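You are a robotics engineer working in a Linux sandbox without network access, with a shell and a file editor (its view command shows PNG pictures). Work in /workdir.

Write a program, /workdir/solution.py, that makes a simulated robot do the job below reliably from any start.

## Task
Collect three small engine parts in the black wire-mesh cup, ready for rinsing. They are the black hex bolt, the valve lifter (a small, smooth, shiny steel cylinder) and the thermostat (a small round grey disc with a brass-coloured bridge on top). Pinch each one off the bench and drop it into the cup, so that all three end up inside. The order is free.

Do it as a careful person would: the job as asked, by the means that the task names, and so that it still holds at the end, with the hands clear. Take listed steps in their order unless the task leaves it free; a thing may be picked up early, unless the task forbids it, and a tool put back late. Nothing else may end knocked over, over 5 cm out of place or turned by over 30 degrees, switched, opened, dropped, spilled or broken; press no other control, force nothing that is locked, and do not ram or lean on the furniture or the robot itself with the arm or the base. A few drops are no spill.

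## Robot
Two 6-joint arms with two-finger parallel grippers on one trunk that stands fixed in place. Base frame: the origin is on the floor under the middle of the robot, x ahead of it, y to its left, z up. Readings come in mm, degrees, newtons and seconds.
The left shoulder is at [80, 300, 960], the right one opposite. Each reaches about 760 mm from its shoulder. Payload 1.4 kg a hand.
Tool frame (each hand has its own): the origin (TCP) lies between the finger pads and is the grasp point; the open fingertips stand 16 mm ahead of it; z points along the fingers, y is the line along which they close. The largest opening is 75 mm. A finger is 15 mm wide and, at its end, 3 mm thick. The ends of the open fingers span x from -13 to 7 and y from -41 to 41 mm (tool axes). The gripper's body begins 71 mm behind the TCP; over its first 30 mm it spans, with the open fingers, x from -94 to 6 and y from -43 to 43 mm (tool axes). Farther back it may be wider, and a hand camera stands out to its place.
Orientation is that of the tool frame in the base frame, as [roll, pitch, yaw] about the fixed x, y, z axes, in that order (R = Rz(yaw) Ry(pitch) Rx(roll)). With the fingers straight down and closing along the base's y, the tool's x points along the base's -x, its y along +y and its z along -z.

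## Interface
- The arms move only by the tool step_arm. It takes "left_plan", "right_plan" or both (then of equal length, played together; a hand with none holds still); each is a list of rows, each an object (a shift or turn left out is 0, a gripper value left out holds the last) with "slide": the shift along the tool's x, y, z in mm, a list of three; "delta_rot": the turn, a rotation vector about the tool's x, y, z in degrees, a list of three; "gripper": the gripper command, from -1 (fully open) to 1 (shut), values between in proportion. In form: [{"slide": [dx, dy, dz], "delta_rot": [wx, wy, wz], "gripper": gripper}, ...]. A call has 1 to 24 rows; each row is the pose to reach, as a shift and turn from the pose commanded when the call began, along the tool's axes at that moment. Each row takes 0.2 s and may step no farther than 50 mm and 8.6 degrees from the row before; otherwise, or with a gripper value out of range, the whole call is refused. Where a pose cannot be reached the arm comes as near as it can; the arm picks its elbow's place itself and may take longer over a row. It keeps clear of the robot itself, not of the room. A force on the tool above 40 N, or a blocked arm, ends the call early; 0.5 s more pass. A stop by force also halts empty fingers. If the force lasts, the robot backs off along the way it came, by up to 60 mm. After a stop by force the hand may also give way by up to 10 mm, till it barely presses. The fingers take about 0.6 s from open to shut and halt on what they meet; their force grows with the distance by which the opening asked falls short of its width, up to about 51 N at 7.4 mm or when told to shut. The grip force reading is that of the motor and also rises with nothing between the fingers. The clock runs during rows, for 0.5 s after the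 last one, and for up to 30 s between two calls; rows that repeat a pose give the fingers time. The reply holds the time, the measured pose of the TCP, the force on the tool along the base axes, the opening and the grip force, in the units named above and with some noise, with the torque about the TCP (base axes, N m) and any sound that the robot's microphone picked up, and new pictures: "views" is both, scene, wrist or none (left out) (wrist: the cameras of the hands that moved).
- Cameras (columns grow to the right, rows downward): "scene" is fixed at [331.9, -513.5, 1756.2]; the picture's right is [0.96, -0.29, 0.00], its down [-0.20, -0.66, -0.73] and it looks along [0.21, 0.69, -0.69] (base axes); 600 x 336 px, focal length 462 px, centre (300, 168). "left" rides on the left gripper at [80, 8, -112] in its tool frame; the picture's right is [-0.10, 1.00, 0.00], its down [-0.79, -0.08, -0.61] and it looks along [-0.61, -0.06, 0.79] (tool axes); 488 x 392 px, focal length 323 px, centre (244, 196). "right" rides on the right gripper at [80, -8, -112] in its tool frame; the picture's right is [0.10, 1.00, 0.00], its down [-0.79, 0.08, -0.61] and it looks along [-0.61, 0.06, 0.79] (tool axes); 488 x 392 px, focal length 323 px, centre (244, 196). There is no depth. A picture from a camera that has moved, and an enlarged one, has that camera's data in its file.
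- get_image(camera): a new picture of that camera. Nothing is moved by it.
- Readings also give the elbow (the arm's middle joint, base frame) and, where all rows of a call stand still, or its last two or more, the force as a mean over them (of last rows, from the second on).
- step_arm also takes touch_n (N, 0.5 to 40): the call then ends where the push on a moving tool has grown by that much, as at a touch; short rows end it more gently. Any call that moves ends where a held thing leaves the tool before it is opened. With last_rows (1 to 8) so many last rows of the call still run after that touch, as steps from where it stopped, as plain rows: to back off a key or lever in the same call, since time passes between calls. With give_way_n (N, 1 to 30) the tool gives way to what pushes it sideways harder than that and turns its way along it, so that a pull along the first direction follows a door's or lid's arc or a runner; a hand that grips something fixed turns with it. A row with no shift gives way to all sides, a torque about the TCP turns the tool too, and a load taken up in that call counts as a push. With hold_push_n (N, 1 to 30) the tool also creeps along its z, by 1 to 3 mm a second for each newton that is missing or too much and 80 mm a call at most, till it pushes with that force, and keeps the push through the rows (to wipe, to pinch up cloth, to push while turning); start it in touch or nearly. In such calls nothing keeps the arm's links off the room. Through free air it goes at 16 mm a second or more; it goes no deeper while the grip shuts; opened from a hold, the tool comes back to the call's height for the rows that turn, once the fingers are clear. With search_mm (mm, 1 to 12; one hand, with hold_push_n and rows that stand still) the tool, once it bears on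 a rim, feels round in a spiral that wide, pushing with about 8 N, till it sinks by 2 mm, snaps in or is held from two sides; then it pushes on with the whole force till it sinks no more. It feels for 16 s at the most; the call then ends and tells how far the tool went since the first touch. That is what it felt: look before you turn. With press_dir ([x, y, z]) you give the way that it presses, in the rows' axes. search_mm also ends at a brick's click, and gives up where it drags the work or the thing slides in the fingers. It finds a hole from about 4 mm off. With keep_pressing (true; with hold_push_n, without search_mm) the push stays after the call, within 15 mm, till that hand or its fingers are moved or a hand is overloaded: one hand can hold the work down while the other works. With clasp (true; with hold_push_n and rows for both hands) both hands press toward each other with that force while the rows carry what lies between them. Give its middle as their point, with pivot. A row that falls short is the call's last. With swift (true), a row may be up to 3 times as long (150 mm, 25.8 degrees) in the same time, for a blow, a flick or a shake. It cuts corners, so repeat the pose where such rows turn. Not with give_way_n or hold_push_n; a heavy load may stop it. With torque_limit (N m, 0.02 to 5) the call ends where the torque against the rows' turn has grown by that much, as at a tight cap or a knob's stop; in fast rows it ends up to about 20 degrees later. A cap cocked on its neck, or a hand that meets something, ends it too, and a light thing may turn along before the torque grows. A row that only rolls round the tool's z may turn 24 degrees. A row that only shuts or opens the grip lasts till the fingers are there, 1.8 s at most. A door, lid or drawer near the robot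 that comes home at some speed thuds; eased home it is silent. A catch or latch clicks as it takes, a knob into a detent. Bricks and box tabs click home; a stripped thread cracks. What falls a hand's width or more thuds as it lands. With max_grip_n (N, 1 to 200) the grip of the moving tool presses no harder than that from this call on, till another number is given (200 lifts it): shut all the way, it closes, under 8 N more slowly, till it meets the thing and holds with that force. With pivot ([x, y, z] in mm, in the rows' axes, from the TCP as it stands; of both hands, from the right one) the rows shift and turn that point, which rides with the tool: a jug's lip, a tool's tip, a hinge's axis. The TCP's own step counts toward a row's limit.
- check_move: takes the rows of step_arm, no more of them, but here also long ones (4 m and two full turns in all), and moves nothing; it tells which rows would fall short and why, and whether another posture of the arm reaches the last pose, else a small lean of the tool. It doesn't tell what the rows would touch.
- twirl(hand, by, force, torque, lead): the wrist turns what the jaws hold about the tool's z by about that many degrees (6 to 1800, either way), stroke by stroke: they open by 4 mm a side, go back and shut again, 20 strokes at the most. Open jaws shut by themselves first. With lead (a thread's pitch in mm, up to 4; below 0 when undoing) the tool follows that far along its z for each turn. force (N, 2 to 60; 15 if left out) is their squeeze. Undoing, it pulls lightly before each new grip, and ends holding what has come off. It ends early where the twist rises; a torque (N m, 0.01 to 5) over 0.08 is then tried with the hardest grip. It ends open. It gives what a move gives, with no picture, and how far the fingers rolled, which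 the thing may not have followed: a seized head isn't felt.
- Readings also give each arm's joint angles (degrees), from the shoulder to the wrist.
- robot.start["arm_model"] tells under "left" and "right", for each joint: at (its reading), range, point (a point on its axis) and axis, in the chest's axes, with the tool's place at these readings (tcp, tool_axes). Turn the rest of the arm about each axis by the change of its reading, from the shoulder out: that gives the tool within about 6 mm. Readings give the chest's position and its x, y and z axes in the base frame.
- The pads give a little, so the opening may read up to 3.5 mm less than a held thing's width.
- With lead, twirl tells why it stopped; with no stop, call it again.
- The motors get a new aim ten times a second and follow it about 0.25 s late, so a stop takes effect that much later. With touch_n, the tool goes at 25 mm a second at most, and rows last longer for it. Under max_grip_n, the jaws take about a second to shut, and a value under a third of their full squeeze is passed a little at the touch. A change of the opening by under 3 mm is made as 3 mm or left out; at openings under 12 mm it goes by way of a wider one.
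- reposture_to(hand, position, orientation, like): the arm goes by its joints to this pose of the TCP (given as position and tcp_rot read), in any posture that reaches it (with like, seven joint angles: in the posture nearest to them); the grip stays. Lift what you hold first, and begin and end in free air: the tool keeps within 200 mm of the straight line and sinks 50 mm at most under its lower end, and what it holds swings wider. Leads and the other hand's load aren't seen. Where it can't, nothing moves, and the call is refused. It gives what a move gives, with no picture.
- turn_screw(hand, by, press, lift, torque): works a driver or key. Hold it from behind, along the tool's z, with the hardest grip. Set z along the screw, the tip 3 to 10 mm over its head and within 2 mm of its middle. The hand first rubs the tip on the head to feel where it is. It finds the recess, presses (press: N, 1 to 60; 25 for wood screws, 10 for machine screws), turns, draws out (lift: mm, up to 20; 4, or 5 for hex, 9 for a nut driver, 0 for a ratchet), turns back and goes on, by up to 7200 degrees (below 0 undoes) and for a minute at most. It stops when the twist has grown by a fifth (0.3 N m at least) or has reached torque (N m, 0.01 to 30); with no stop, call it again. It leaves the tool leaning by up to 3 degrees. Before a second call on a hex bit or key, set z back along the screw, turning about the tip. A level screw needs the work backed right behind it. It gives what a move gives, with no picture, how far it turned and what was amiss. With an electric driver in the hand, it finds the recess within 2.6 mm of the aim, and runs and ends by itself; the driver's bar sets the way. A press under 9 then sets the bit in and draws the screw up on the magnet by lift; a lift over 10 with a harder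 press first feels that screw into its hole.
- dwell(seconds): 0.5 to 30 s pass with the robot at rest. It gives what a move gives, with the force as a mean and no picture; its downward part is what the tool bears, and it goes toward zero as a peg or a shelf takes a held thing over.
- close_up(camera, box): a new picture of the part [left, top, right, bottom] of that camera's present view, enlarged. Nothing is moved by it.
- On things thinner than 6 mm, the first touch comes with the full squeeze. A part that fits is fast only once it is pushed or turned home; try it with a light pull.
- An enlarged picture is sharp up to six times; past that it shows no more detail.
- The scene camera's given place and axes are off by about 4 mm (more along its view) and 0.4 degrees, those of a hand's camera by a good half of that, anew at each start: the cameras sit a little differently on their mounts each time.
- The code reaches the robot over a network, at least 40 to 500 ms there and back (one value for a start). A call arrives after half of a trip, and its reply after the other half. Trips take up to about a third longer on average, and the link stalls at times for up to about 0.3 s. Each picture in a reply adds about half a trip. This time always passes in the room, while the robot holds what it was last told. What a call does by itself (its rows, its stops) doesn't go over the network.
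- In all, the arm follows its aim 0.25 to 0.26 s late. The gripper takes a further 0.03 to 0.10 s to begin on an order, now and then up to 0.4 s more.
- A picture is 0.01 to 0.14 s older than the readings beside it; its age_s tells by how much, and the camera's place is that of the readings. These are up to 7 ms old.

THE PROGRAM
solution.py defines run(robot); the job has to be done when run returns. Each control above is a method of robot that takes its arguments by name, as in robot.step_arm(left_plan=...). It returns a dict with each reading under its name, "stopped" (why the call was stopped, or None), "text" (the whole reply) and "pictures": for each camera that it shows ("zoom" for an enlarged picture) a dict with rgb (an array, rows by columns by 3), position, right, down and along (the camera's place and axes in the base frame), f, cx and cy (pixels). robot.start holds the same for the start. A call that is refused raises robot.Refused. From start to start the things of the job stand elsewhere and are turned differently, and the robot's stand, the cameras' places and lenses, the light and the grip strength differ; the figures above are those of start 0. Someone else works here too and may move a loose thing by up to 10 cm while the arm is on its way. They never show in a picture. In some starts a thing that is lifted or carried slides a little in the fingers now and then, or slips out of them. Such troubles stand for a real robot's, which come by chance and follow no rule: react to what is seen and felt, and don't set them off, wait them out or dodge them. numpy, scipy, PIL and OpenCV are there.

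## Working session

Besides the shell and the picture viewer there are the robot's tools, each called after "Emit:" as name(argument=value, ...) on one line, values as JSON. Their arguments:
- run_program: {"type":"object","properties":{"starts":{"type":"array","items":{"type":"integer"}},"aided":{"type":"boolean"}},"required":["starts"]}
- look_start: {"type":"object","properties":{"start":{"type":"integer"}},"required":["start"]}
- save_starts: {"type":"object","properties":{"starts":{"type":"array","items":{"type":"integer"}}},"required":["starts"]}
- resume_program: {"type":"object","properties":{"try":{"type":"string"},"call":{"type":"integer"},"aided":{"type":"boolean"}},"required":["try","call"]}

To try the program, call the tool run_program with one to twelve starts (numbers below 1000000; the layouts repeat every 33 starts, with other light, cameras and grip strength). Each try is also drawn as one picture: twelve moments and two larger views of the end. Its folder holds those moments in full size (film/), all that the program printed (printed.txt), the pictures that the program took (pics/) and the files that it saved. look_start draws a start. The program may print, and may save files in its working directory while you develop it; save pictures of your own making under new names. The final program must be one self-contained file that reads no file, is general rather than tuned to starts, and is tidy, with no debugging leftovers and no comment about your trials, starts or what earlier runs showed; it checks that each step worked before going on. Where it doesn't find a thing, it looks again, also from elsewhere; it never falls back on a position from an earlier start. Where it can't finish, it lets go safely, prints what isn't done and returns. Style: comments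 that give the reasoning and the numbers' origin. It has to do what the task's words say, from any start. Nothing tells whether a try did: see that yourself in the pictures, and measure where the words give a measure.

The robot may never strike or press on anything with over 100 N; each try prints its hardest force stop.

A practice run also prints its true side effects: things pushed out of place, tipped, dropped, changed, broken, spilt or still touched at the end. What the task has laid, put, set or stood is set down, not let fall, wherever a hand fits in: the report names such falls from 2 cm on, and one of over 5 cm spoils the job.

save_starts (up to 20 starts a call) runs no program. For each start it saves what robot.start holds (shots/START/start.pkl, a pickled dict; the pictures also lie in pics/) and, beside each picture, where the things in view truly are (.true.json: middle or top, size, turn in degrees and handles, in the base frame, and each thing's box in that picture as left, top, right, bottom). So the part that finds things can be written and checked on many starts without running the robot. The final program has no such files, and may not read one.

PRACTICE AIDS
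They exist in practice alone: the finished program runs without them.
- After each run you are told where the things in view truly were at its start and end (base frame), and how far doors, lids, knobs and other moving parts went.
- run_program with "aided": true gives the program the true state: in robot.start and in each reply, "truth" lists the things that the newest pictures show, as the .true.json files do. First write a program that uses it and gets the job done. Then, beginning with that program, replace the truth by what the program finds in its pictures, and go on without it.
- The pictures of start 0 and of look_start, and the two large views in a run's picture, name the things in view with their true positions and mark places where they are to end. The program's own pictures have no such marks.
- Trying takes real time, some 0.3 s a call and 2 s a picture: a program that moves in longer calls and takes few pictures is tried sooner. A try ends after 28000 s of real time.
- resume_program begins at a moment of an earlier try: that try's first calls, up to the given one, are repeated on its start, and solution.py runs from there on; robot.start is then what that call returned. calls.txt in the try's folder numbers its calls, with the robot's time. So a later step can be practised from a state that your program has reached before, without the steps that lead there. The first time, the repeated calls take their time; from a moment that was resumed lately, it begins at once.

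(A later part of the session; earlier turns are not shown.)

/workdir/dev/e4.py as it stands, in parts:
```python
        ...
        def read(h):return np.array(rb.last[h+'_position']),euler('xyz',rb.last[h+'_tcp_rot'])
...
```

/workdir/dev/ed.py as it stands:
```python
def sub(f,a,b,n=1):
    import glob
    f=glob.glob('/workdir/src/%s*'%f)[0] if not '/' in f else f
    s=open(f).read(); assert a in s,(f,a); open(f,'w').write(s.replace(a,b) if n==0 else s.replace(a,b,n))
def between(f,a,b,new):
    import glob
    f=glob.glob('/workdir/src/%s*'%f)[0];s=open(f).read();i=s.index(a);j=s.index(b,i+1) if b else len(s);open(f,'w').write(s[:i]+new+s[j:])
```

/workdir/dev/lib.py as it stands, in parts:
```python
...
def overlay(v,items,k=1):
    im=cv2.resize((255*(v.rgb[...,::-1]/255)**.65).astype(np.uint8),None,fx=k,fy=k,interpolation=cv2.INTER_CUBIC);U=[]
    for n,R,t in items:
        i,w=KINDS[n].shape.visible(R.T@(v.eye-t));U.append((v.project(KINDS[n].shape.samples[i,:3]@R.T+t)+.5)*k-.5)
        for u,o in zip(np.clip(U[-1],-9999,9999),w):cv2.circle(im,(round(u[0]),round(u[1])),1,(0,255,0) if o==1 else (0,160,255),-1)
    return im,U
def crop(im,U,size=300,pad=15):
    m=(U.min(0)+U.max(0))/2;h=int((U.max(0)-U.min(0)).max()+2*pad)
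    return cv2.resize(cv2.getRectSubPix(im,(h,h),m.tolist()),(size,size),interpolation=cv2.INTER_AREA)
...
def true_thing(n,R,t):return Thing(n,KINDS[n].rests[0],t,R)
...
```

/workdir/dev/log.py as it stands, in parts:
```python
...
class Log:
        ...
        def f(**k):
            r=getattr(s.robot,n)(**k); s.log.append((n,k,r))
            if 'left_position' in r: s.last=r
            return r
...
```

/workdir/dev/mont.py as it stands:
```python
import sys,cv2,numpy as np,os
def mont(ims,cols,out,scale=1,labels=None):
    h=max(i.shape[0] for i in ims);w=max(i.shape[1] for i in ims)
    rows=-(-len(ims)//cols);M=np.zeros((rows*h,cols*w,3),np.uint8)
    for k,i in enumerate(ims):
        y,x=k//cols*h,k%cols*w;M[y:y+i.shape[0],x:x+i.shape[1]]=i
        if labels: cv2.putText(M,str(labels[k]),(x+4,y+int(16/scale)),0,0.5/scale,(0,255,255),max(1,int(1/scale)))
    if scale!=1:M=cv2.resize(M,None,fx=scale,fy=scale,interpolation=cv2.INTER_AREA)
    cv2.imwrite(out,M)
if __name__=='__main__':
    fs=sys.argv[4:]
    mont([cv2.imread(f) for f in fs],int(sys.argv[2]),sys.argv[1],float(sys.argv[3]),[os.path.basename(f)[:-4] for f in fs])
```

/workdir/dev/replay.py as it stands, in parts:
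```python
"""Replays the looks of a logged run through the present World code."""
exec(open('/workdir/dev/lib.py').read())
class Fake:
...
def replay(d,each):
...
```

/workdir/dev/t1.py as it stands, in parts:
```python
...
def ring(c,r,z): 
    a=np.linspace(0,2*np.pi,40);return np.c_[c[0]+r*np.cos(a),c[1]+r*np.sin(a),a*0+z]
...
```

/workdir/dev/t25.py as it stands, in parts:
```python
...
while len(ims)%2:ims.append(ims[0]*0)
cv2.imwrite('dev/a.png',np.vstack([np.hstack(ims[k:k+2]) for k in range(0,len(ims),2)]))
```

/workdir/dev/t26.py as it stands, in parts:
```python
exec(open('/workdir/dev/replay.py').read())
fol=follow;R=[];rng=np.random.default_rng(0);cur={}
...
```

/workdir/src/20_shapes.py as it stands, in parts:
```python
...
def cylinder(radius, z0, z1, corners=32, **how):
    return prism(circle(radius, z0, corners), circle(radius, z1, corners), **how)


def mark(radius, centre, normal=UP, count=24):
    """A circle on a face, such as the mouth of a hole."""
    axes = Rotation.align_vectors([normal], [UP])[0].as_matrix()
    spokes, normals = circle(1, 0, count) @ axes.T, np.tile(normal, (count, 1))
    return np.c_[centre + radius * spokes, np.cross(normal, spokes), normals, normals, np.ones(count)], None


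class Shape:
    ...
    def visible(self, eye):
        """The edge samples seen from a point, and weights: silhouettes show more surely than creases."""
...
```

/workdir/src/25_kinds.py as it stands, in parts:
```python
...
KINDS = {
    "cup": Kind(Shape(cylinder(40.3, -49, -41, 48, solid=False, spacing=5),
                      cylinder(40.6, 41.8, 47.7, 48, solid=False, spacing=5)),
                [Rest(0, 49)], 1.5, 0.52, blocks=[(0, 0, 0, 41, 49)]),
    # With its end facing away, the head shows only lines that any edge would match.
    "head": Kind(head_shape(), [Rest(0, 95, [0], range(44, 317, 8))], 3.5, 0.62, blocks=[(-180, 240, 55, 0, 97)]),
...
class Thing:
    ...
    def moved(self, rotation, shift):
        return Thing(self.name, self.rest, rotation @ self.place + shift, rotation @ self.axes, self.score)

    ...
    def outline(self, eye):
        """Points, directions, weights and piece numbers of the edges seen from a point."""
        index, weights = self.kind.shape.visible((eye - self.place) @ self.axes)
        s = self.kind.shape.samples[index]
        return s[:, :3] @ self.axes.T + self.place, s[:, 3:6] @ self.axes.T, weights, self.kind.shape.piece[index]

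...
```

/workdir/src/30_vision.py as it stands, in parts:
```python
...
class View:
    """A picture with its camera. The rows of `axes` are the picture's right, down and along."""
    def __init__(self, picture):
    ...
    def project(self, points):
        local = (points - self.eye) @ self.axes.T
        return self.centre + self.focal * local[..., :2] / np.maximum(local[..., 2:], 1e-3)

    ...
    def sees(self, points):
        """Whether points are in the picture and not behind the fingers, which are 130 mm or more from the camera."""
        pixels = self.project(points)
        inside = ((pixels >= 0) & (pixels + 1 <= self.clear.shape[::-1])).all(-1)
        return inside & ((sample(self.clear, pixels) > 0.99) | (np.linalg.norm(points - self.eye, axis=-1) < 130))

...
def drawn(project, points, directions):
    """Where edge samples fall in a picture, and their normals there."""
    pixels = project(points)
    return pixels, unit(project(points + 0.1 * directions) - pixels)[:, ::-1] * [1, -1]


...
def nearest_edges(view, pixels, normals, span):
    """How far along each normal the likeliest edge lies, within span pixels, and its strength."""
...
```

```bash
cd /workdir && cat > dev/t27.py <<'E'
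import pickle,numpy as np
R=pickle.load(open('/tmp/r1.pkl','rb'))+pickle.load(open('/tmp/r2.pkl','rb'))
for n in('cup','thermostat','bolt','lifter'):
  for lab,f in(('near',lambda r:r[4]<190),('far',lambda r:r[4]>=190)):
    for lab2,g in (('shown>.6',lambda r:r[5]>.6),('<.6',lambda r:r[5]<=.6)):
        A=[r for r in R if r[2]==n and f(r) and g(r)]
        if not A:continue
        T=sorted(r[6] for r in A if r[3]==0);W=sorted(r[6] for r in A if r[3]>0 and r[7]>7)
        print(n,lab,lab2,'true',len(T),np.round(T[:7],2),'wrong',len(W),np.round(W[-7:],2),'ok',{d:'%d/%d'%(sum(r[7]<7 for r in A if r[3]==d),sum(r[3]==d for r in A)) for d in(12,20,30,40)})
for r in R:
    if r[3]==0 and r[2]=='cup' and (r[6]<.62 or r[7]>9 and r[4]<190):print(r[:3],np.round(r[4:],2))
E
python3 dev/t27.py
```

```text
cup near <.6 true 38 [0.61 0.64 0.65 0.68 0.68 0.68 0.69] wrong 172 [0.87 0.87 0.88 0.89 0.89 0.9  0.92] ok {12: '17/38', 20: '19/38', 30: '6/38', 40: '0/38'}
cup far shown>.6 true 87 [0.52 0.53 0.58 0.62 0.62 0.65 0.68] wrong 240 [0.59 0.59 0.6  0.6  0.61 0.63 0.69] ok {12: '81/82', 20: '75/83', 30: '65/86', 40: '34/87'}
cup far <.6 true 13 [0.47 0.52 0.52 0.68 0.77 0.79 0.84] wrong 36 [0.47 0.48 0.48 0.49 0.63 0.64 0.67] ok {12: '12/13', 20: '9/11', 30: '6/9', 40: '1/4'}
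thermostat near shown>.6 true 13 [0.58 0.59 0.64 0.67 0.72 0.74 0.78] wrong 34 [0.27 0.28 0.31 0.31 0.39 0.46 0.49] ok {12: '13/13', 20: '13/13', 30: '8/13', 40: '3/13'}
thermostat near <.6 true 0 [] wrong 6 [0.05 0.06 0.13 0.13 0.17 0.22] ok {12: '0/0', 20: '0/0', 30: '0/0', 40: '0/0'}
thermostat far shown>.6 true 19 [0.62 0.63 0.65 0.65 0.66 0.67 0.67] wrong 49 [0.34 0.36 0.37 0.41 0.47 0.59 0.63] ok {12: '19/19', 20: '18/18', 30: '10/20', 40: '6/17'}
thermostat far <.6 true 3 [0.81 0.81 0.83] wrong 6 [0.03 0.06 0.08 0.18 0.22 0.48] ok {12: '3/3', 20: '2/2', 30: '2/2', 40: '0/1'}
bolt near shown>.6 true 12 [0.81 0.81 0.84 0.85 0.86 0.86 0.87] wrong 33 [0.37 0.37 0.52 0.55 0.57 0.69 0.7 ] ok {12: '12/12', 20: '12/12', 30: '7/12', 40: '5/12'}
bolt near <.6 true 0 [] wrong 3 [0.02 0.07 0.17] ok {12: '0/0', 20: '0/0', 30: '0/0', 40: '0/0'}
bolt far shown>.6 true 34 [0.68 0.69 0.72 0.73 0.74 0.76 0.78] wrong 86 [0.74 0.79 0.8  0.8  0.82 0.83 0.83] ok {12: '34/35', 20: '30/31', 30: '20/31', 40: '8/32'}
bolt far <.6 true 8 [0.42 0.51 0.81 0.84 0.85 0.89 0.9 ] wrong 19 [0.38 0.41 0.41 0.42 0.46 0.74 0.83] ok {12: '4/4', 20: '6/7', 30: '3/5', 40: '1/2'}
lifter near shown>.6 true 14 [0.64 0.66 0.7  0.71 0.74 0.74 0.75] wrong 39 [0.31 0.31 0.33 0.35 0.37 0.47 0.6 ] ok {12: '14/14', 20: '14/14', 30: '6/14', 40: '2/14'}
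lifter near <.6 true 2 [0.91 0.93] wrong 6 [0.11 0.11 0.29 0.37 0.54 0.64] ok {12: '0/0', 20: '0/1', 30: '0/0', 40: '0/0'}
lifter far shown>.6 true 26 [0.56 0.63 0.63 0.67 0.71 0.72 0.73] wrong 78 [0.37 0.41 0.45 0.46 0.48 0.55 0.66] ok {12: '28/28', 20: '25/26', 30: '16/25', 40: '4/25'}
lifter far <.6 true 7 [0.49 0.62 0.68 0.74 0.88 0.89 0.94] wrong 12 [0.28 0.29 0.3  0.34 0.41 0.44 0.48] ok {12: '4/4', 20: '4/5', 30: '2/4', 40: '1/4'}
('runs/012_start100', 13, 'cup') [254.03   0.72   0.53   7.97   1.45]
('runs/012_start100', 18, 'cup') [256.65   0.81   0.52   3.95   1.11]
('runs/012_start103', 9, 'cup') [154.91   0.46   0.83   9.11   4.38]
('runs/012_start105', 9, 'cup') [119.99   0.49   0.68  19.65   8.17]
('runs/012_start105', 11, 'cup') [279.77   0.34   0.52  12.6    1.24]
('runs/012_start107', 16, 'cup') [3.6218e+02 3.6000e-01 5.2000e-01 1.4520e+01 9.7000e-01]
('runs/012_start107', 19, 'cup') [141.12   0.45   0.64  16.03   4.58]
('runs/012_start112', 9, 'cup') [122.92   0.49   0.68  14.37  10.59]
('runs/012_start112', 14, 'cup') [135.12   0.46   0.61  15.08   5.8 ]
('runs/012_start112', 19, 'cup') [112.41   0.49   0.65  23.14  11.37]
('runs/012_start115', 9, 'cup') [121.1    0.49   0.74  31.21  14.93]
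('runs/012_start115', 11, 'cup') [ 3.5623e+02  3.1000e-01  4.7000e-01  6.1700e+00 -5.1000e+00]
('runs/012_start115', 19, 'cup') [126.48   0.49   0.74  15.7   12.83]
('runs/013_start119', 11, 'cup') [290.19   1.     0.62   5.95  -1.54]
('runs/013_start119', 12, 'cup') [259.84   0.66   0.58   1.37   0.31]
('runs/013_start119', 19, 'cup') [123.71   0.49   0.76  16.4    9.88]
('runs/013_start120', 9, 'cup') [124.89   0.49   0.71  21.54   4.74]
('runs/013_start120', 16, 'cup') [3.6261e+02 6.2000e-01 6.2000e-01 4.3800e+00 1.2000e-01]
('runs/013_start124', 9, 'cup') [118.16   0.49   0.69  19.23  11.65]
('runs/013_start124', 14, 'cup') [140.28   0.49   0.69  18.26  10.54]
('runs/013_start124', 21, 'cup') [122.13   0.49   0.76  13.53   9.8 ]
```

```bash
cd /workdir && cat > dev/t28.py <<'E'
exec(open('/workdir/dev/replay.py').read())
fol=follow;R=[];cur={}
def follow(v,t,reach,tilt):
    m=fol(v,t,reach,tilt);r=np.linalg.norm(t.place-v.eye)
    if t.name=='cup':
        R.append((cur['d'],cur['n']+1,dict(rgb=np.clip(v.rgb,0,255).astype(np.uint8),position=v.eye,right=v.axes[0],down=v.axes[1],along=v.axes[2],f=v.focal,cx=v.centre[0]+.5,cy=v.centre[1]+.5),v.clear>0,t.place.copy(),m.place.copy(),m.axes,reach,tilt))
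        if r<190:m.score=0
    return m
def each(job,cam,n,i,T):cur['n']=n
for d in sys.argv[2:]:
    cur.update(d=d,n=0)
    try:replay(d,each)
    except Exception as e:print(d,e)
pickle.dump(R,open(sys.argv[1],'wb'))
E
export OMP_NUM_THREADS=1 OPENBLAS_NUM_THREADS=1; (python3 dev/t28.py dev/cup1.pkl runs/012_* runs/011_start3* runs/011_start40 & python3 dev/t28.py dev/cup2.pkl runs/013_* runs/011_start4[37] runs/011_start64; wait)
cat > dev/t29.py <<'E'
exec(open('/workdir/dev/lib.py').read())
C=pickle.load(open('dev/cup1.pkl','rb'))+pickle.load(open('dev/cup2.pkl','rb'));ims=[]
for d,n,pic,cl,p,mp,ma,reach,tilt in C:
    v=View(pic)
    if np.linalg.norm(p-v.eye)<190:
        im,_=overlay(v,[('cup',np.eye(3),p)]);cv2.putText(im,'%s %d'%(d[-3:],n),(5,380),0,.7,(0,255,255),2);ims.append(cv2.resize(im,(390,314),interpolation=cv2.INTER_AREA))
print(len(ims));ims=ims[::2][:25]
cv2.imwrite('dev/a.png',np.vstack([np.hstack(ims[k:k+5]) for k in range(0,25,5)]))
E
python3 dev/t29.py
```

```text
60
```

View /workdir/dev/a.png

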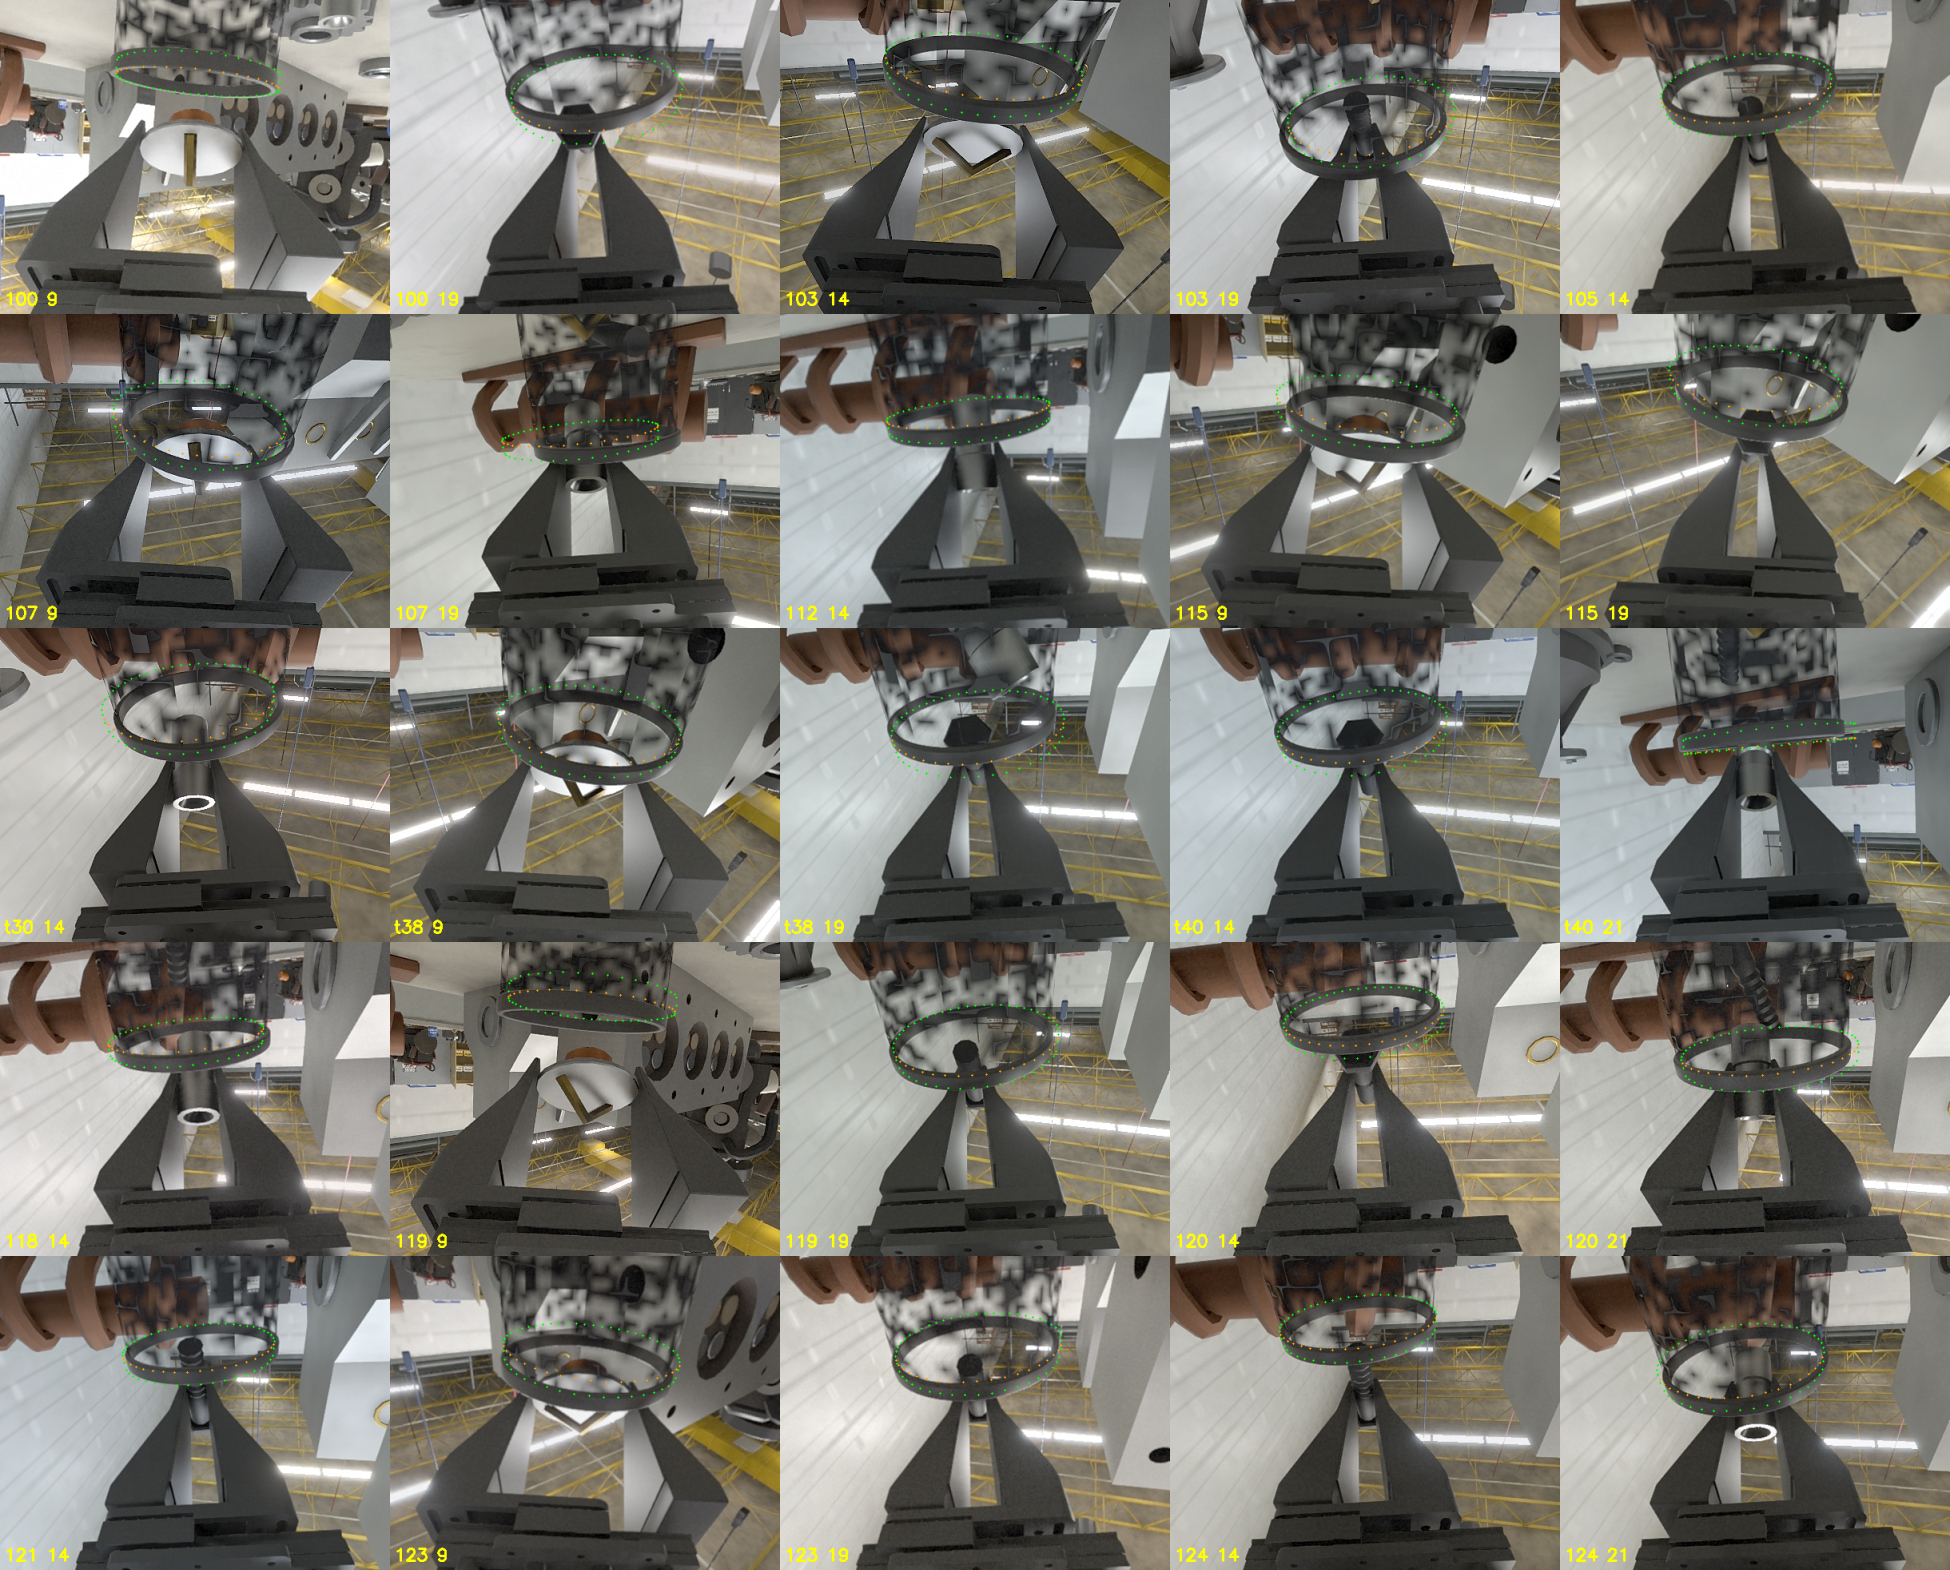

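```bash
cd /workdir && cat > /tmp/e.py <<'E'
exec(open('/workdir/dev/ed.py').read())
sub('20','''def mark(''','''def ring(inner, outer, z0, z1):
    """A black ring: it hides next to nothing, and only its silhouettes show."""
    outside, inside = (cylinder(radius, z0, z1, 48, spacing=5)[0] for radius in (outer, inner))
    for normals in (inside[:, 6:9], inside[:, 9:12]):
        normals[:, :2] *= -1
    return np.vstack([outside, inside]) * ([1] * 12 + [0]), None


def mark(''')
sub('25','''Shape(cylinder(40.3, -49, -41, 48, solid=False, spacing=5),
                      cylinder(40.6, 41.8, 47.7, 48, solid=False, spacing=5)),''','''Shape(cylinder(40.3, -49, -41, 48, solid=False, spacing=5), ring(38, 40.6, 41.8, 47.7)),''')
E
python3 /tmp/e.py
cat > dev/t30.py <<'E'
exec(open('/workdir/dev/lib.py').read())
C=pickle.load(open('dev/cup1.pkl','rb'))+pickle.load(open('dev/cup2.pkl','rb'));N=[];F=[]
for d,n,pic,cl,p,mp,ma,reach,tilt in C:
    r=np.linalg.norm(p-pic['position'])
    if r>420 or tilt>1:continue
    v=View(pic);v.clear=cl.astype(np.float32)
    (N if r<190 else F).append((d[-3:],n,v,true_thing('cup',np.eye(3),p if r<190 else mp),reach))
def setshape(Rb,zb0,zb1,Ri,Ro,z0,z1):
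    KINDS['cup'].shape.__init__(cylinder(Rb,zb0,zb1,48,solid=False,spacing=5),ring(Ri,Ro,z0,z1))
if __name__=='__main__':
  P=np.array([40.3,-49,-41,38,40.6,41.8,47.7])
  for it in range(3):
    setshape(*P);S0=KINDS['cup'].shape.samples[:,:3].copy();D=[]
    for k in range(7):
        setshape(*(P+.01*np.eye(7)[k]));D.append((KINDS['cup'].shape.samples[:,:3]-S0)/.01)
    setshape(*P);H=np.diag([1,1e6,1,1,1,1,1.]);g=np.zeros(7);sc=[]
    for d,n,v,t,reach in N+F[::2]:
        m=follow(v,t,reach,.7);sc.append(m.score)
        if m.score<.65 or np.linalg.norm(m.place-t.place)>12:continue
        idx,w=m.kind.shape.visible((v.eye-m.place)@m.axes);pts,dr,w,_=m.outline(v.eye);px,nr=drawn(v.project,pts,dr)
        off,st=nearest_edges(v,px,nr,3);w=w*st*v.sees(pts)/(1+off**2)
        nud=[*np.eye(3),*(np.radians(np.cross(a,pts-m.place)) for a in np.eye(3)[:2]),*(x[idx]@m.axes.T for x in D)]
        J=np.stack([((v.project(pts+.01*x)-px)*nr).sum(1)/.01 for x in nud],1)
        A=J.T@(J*w[:,None]);b=J.T@(w*off);A[:5,:5]+=np.diag([.1,.1,.1,2,2]);b[:3]+=.1*(t.place-m.place);K=A[5:,:5]@np.linalg.inv(A[:5,:5])
        H+=A[5:,5:]-K@A[:5,5:];g+=b[5:]-K@b[:5]
    H[0,0]+=1e6
    print(np.round(P,2).tolist(),'near',np.round(np.percentile(sc[:len(N)],[0,5,25,50]),2).tolist(),'far',np.round(np.percentile(sc[len(N):],[0,5,25,50]),2).tolist());P+=np.linalg.solve(H,g)
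  print(np.round(P,2).tolist())
E
python3 dev/t30.py
```

```text
[40.3, -49.0, -41.0, 38.0, 40.6, 41.8, 47.7] near [0.33, 0.56, 0.75, 0.82] far [0.46, 0.62, 0.66, 0.71]
[40.3, -49.0, -40.68, 37.91, 40.67, 41.5, 47.51] near [0.35, 0.52, 0.77, 0.82] far [0.37, 0.6, 0.66, 0.71]
[40.3, -49.0, -40.54, 37.86, 40.67, 41.38, 47.46] near [0.5, 0.56, 0.76, 0.81] far [0.38, 0.59, 0.65, 0.7]
[40.3, -49.0, -40.5, 37.79, 40.65, 41.31, 47.41]
```

```bash
cd /workdir && python3 - <<'E'
exec(open('/workdir/dev/ed.py').read())
sub('25','cylinder(40.3, -49, -41, 48, solid=False, spacing=5), ring(38, 40.6, 41.8, 47.7)','cylinder(40.3, -49, -40.6, 48, solid=False, spacing=5), ring(37.9, 40.6, 41.4, 47.5)')
E
cat > dev/t31.py <<'E'
__name__='x';exec(open('/workdir/dev/t30.py').read())
rng=np.random.default_rng(0)
for lab,A in(('near',N),('far',F)):
    T=[];W=[];ok={}
    for d,n,v,t,reach in A:
        m=follow(v,t,reach,.7);T.append((m.score,d,n,v,m,m.place-t.place,v.sees(m.outline(v.eye)[0]).mean()))
        if m.score<.6 or np.linalg.norm(m.place-t.place)>12:continue
        for dist in(10,20,30,45,70):
            a=rng.uniform(0,6.3);u=t.moved(np.eye(3),dist*np.array([np.cos(a),np.sin(a),0]))
            if v.sees(u.outline(v.eye)[0]).mean()<.25:continue
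            w=follow(v,u,reach,.7);e=np.linalg.norm(w.place-m.place);ok.setdefault(dist,[]).append(e<7)
            if e>7:W.append((w.score,d,n,v,w,w.place-m.place,v.sees(w.outline(v.eye)[0]).mean()))
    T.sort(key=lambda x:x[0]);W.sort(key=lambda x:-x[0])
    print(lab,{k:round(np.mean(x),2).item() for k,x in ok.items()},len(T),len(W))
    ims=[]
    for L in(T[:6]+[x for x in T[6:] if np.linalg.norm(x[5])>8],W[:10]):
        for s,d,n,v,m,e,sh in L:
            print('  %.2f'%s,d,n,e,'%.2f'%sh)
        for s,d,n,v,m,e,sh in L[:5]:
            im,U=overlay(v,[('cup',m.axes,m.place)]);im=crop(im,U[0].clip(0,900),380);cv2.putText(im,'%s %d %.2f'%(d,n,s),(5,370),0,.7,(0,255,255),2);ims.append(im)
        print()
    globals()[lab]=np.vstack([np.hstack(ims[:5]),np.hstack(ims[5:])])
cv2.imwrite('dev/a.png',np.vstack([near,far]))
E
python3 dev/t31.py
```

```text
near {10: 0.94, 20: 0.77, 30: 0.33, 45: 0.0, 70: 0.0} 60 154
  0.37 107 19 [ -4.6  -4.2 -10.1] 0.55
  0.48 t64 19 [-27.3   1.9  -5.2] 0.56
  0.51 103 16 [ 3.8 -9.3  1.5] 0.28
  0.51 103 9 [-9.9  4.   5.4] 0.52
  0.53 t64 14 [ 3.4 -3.6  3.3] 0.58
  0.63 t40 21 [ 2.7 -8.7 -1.7] 0.53
  0.64 t43 19 [11.8 11.9 12.3] 0.58
  0.77 119 9 [ 0.8 -3.8  7.3] 0.58
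  0.84 t43 26 [ -2.4 -13.5   5. ] 0.58
  0.85 t43 9 [ -4.1 -12.5   6. ] 0.52
  0.91 t43 14 [9.4 2.3 1.3] 0.58

  0.68 t40 21 [-4.4  7.2 -0.3] 0.53
  0.66 115 14 [ 51.2 -28.   -0.7] 0.53
  0.66 124 16 [11.1 -0.5  1. ] 0.58
  0.65 t38 9 [18.7  5.   3.7] 0.58
  0.64 105 14 [13.7  1.8  2.3] 0.58
  0.64 105 19 [27.6 -3.2  3.3] 0.56
  0.63 120 14 [15.7  4.4  3.8] 0.58
  0.62 t47 14 [ 5.7 -7.3  3. ] 0.58
  0.62 t40 9 [ 28.1 -67.4  15. ] 0.36
  0.60 t47 14 [ 7.6 -5.5  5.7] 0.58

far {10: 0.99, 20: 0.98, 30: 0.82, 45: 0.11, 70: 0.0} 160 280
  0.36 115 11 [ 6.2 -5.7 -0.4] 0.33
  0.38 105 11 [-11.3   5.1   3.3] 0.29
  0.39 119 12 [-16.6   2.2   1.1] 0.56
  0.47 t30 16 [-11.5  14.9   1.8] 0.60
  0.48 103 6 [ 22.2 -11.4 -15.8] 0.79
  0.50 100 18 [-8.2  7.4  4.9] 0.75
  0.50 123 20 [-8.8  4.4  1.6] 1.00
  0.55 100 13 [-5.6  3.3  7.7] 0.67
  0.58 115 12 [-5.1  1.   7.1] 0.21
  0.61 115 10 [ 9.8  5.6 -1.9] 1.00
  0.62 t40 18 [ 18.2  -1.2 -13.3] 0.44
  0.62 123 11 [-12.3  -0.2   1.8] 0.58
  0.66 112 12 [ 8.6 -0.2 -3.2] 0.32
  0.76 t38 16 [ 6.6 -9.2 -8.2] 0.47

  0.87 124 6 [ 34.9   6.  -15.4] 0.34
  0.83 124 6 [ 36.3   6.3 -16. ] 0.34
  0.82 103 7 [ 25.  -13.2 -15.1] 0.28
  0.81 112 12 [-7.3  1.   7.4] 0.28
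  0.77 112 12 [-6.7  0.8  7.2] 0.29
  0.68 112 11 [19.8 -2.8 -9.3] 0.38
  0.62 103 11 [ 27.4  37.8 -19.1] 0.41
  0.59 t64 15 [-10.2   3.    1.5] 1.00
  0.58 t43 8 [ 29.1 -19.8  -7.9] 1.00
  0.58 123 13 [ 28.4 -15.3  -8.2] 1.00
```

View /workdir/dev/a.png

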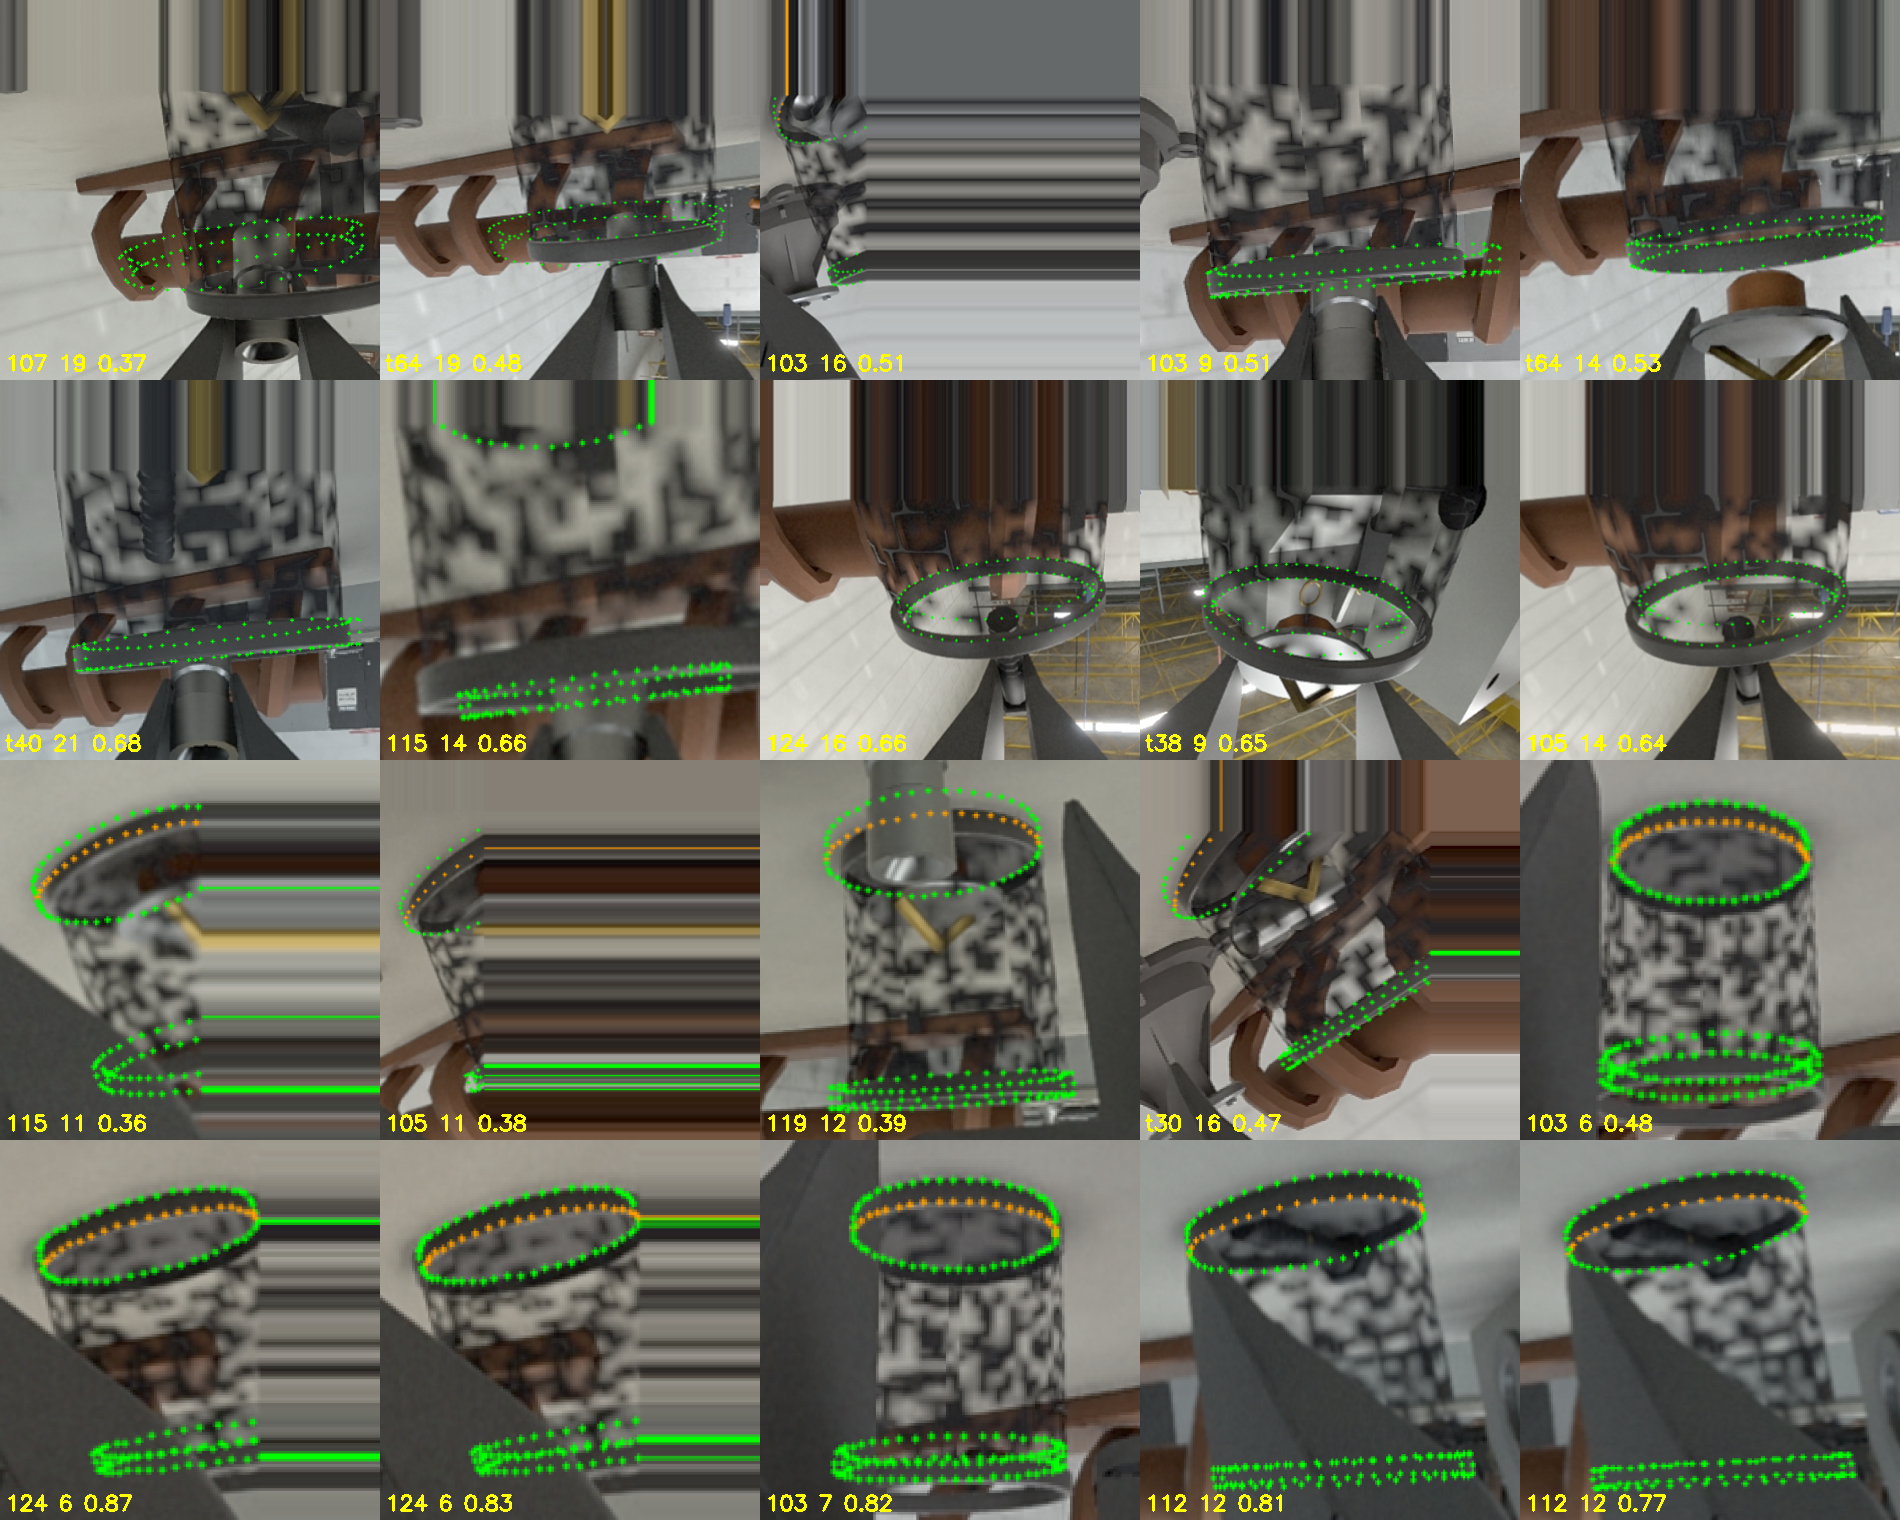

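```bash
cd /workdir && cat > /tmp/e.py <<'E'
exec(open('/workdir/dev/ed.py').read())
between('20','def ring(','def mark(','''def ring(inner, outer, z0, z1, floor=0.0):
    """A black ring, or a tray if it has a floor. It hides next to nothing, and only its silhouettes show."""
    outside, inside = (cylinder(radius, z, z1, 48, spacing=5)[0] for radius, z in ((outer, z0), (inner, z0 + floor)))
    inside[:, [6, 7, 9, 10]] *= -1
    return np.vstack([outside, inside]) * ([1] * 12 + [0]), None


''')
sub('/workdir/dev/t30.py','''def setshape(Rb,zb0,zb1,Ri,Ro,z0,z1):
    KINDS['cup'].shape.__init__(cylinder(Rb,zb0,zb1,48,solid=False,spacing=5),ring(Ri,Ro,z0,z1))''','''def setshape(Rb,zb0,zb1,Ri,Ro,z0,z1,Rbi,fl,Rw):
    KINDS['cup'].shape.__init__(ring(Rbi,Rb,zb0,zb1,fl),ring(Ri,Ro,z0,z1),cylinder(Rw,-40,40,48,spacing=5,solid=False,rims=(False,False)))''')
sub('/workdir/dev/t30.py','[40.3,-49,-41,38,40.6,41.8,47.7]','[40.3,-49,-40.6,37.9,40.6,41.4,47.5,38,3,39.6]')
sub('/workdir/dev/t30.py','range(7)','range(10)');sub('/workdir/dev/t30.py','eye(7)','eye(10)');sub('/workdir/dev/t30.py','1,1,1,1,1.]);g=np.zeros(7)','1,1,1,1,1.,1,1,1]);g=np.zeros(10)')
E
python3 /tmp/e.py; python3 dev/t30.py
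```

```text
[40.3, -49.0, -40.6, 37.9, 40.6, 41.4, 47.5, 38.0, 3.0, 39.6] near [0.46, 0.57, 0.76, 0.8] far [0.35, 0.59, 0.65, 0.69]
[40.3, -49.0, -40.3, 37.81, 40.63, 41.39, 47.5, 38.25, 3.03, 39.4] near [0.45, 0.53, 0.75, 0.8] far [0.29, 0.59, 0.66, 0.69]
[40.3, -49.0, -40.1, 37.79, 40.67, 41.42, 47.53, 38.42, 3.05, 39.35] near [0.5, 0.56, 0.76, 0.8] far [0.34, 0.57, 0.66, 0.7]
[40.3, -49.0, -39.98, 37.78, 40.69, 41.42, 47.55, 38.52, 3.05, 39.34]
```

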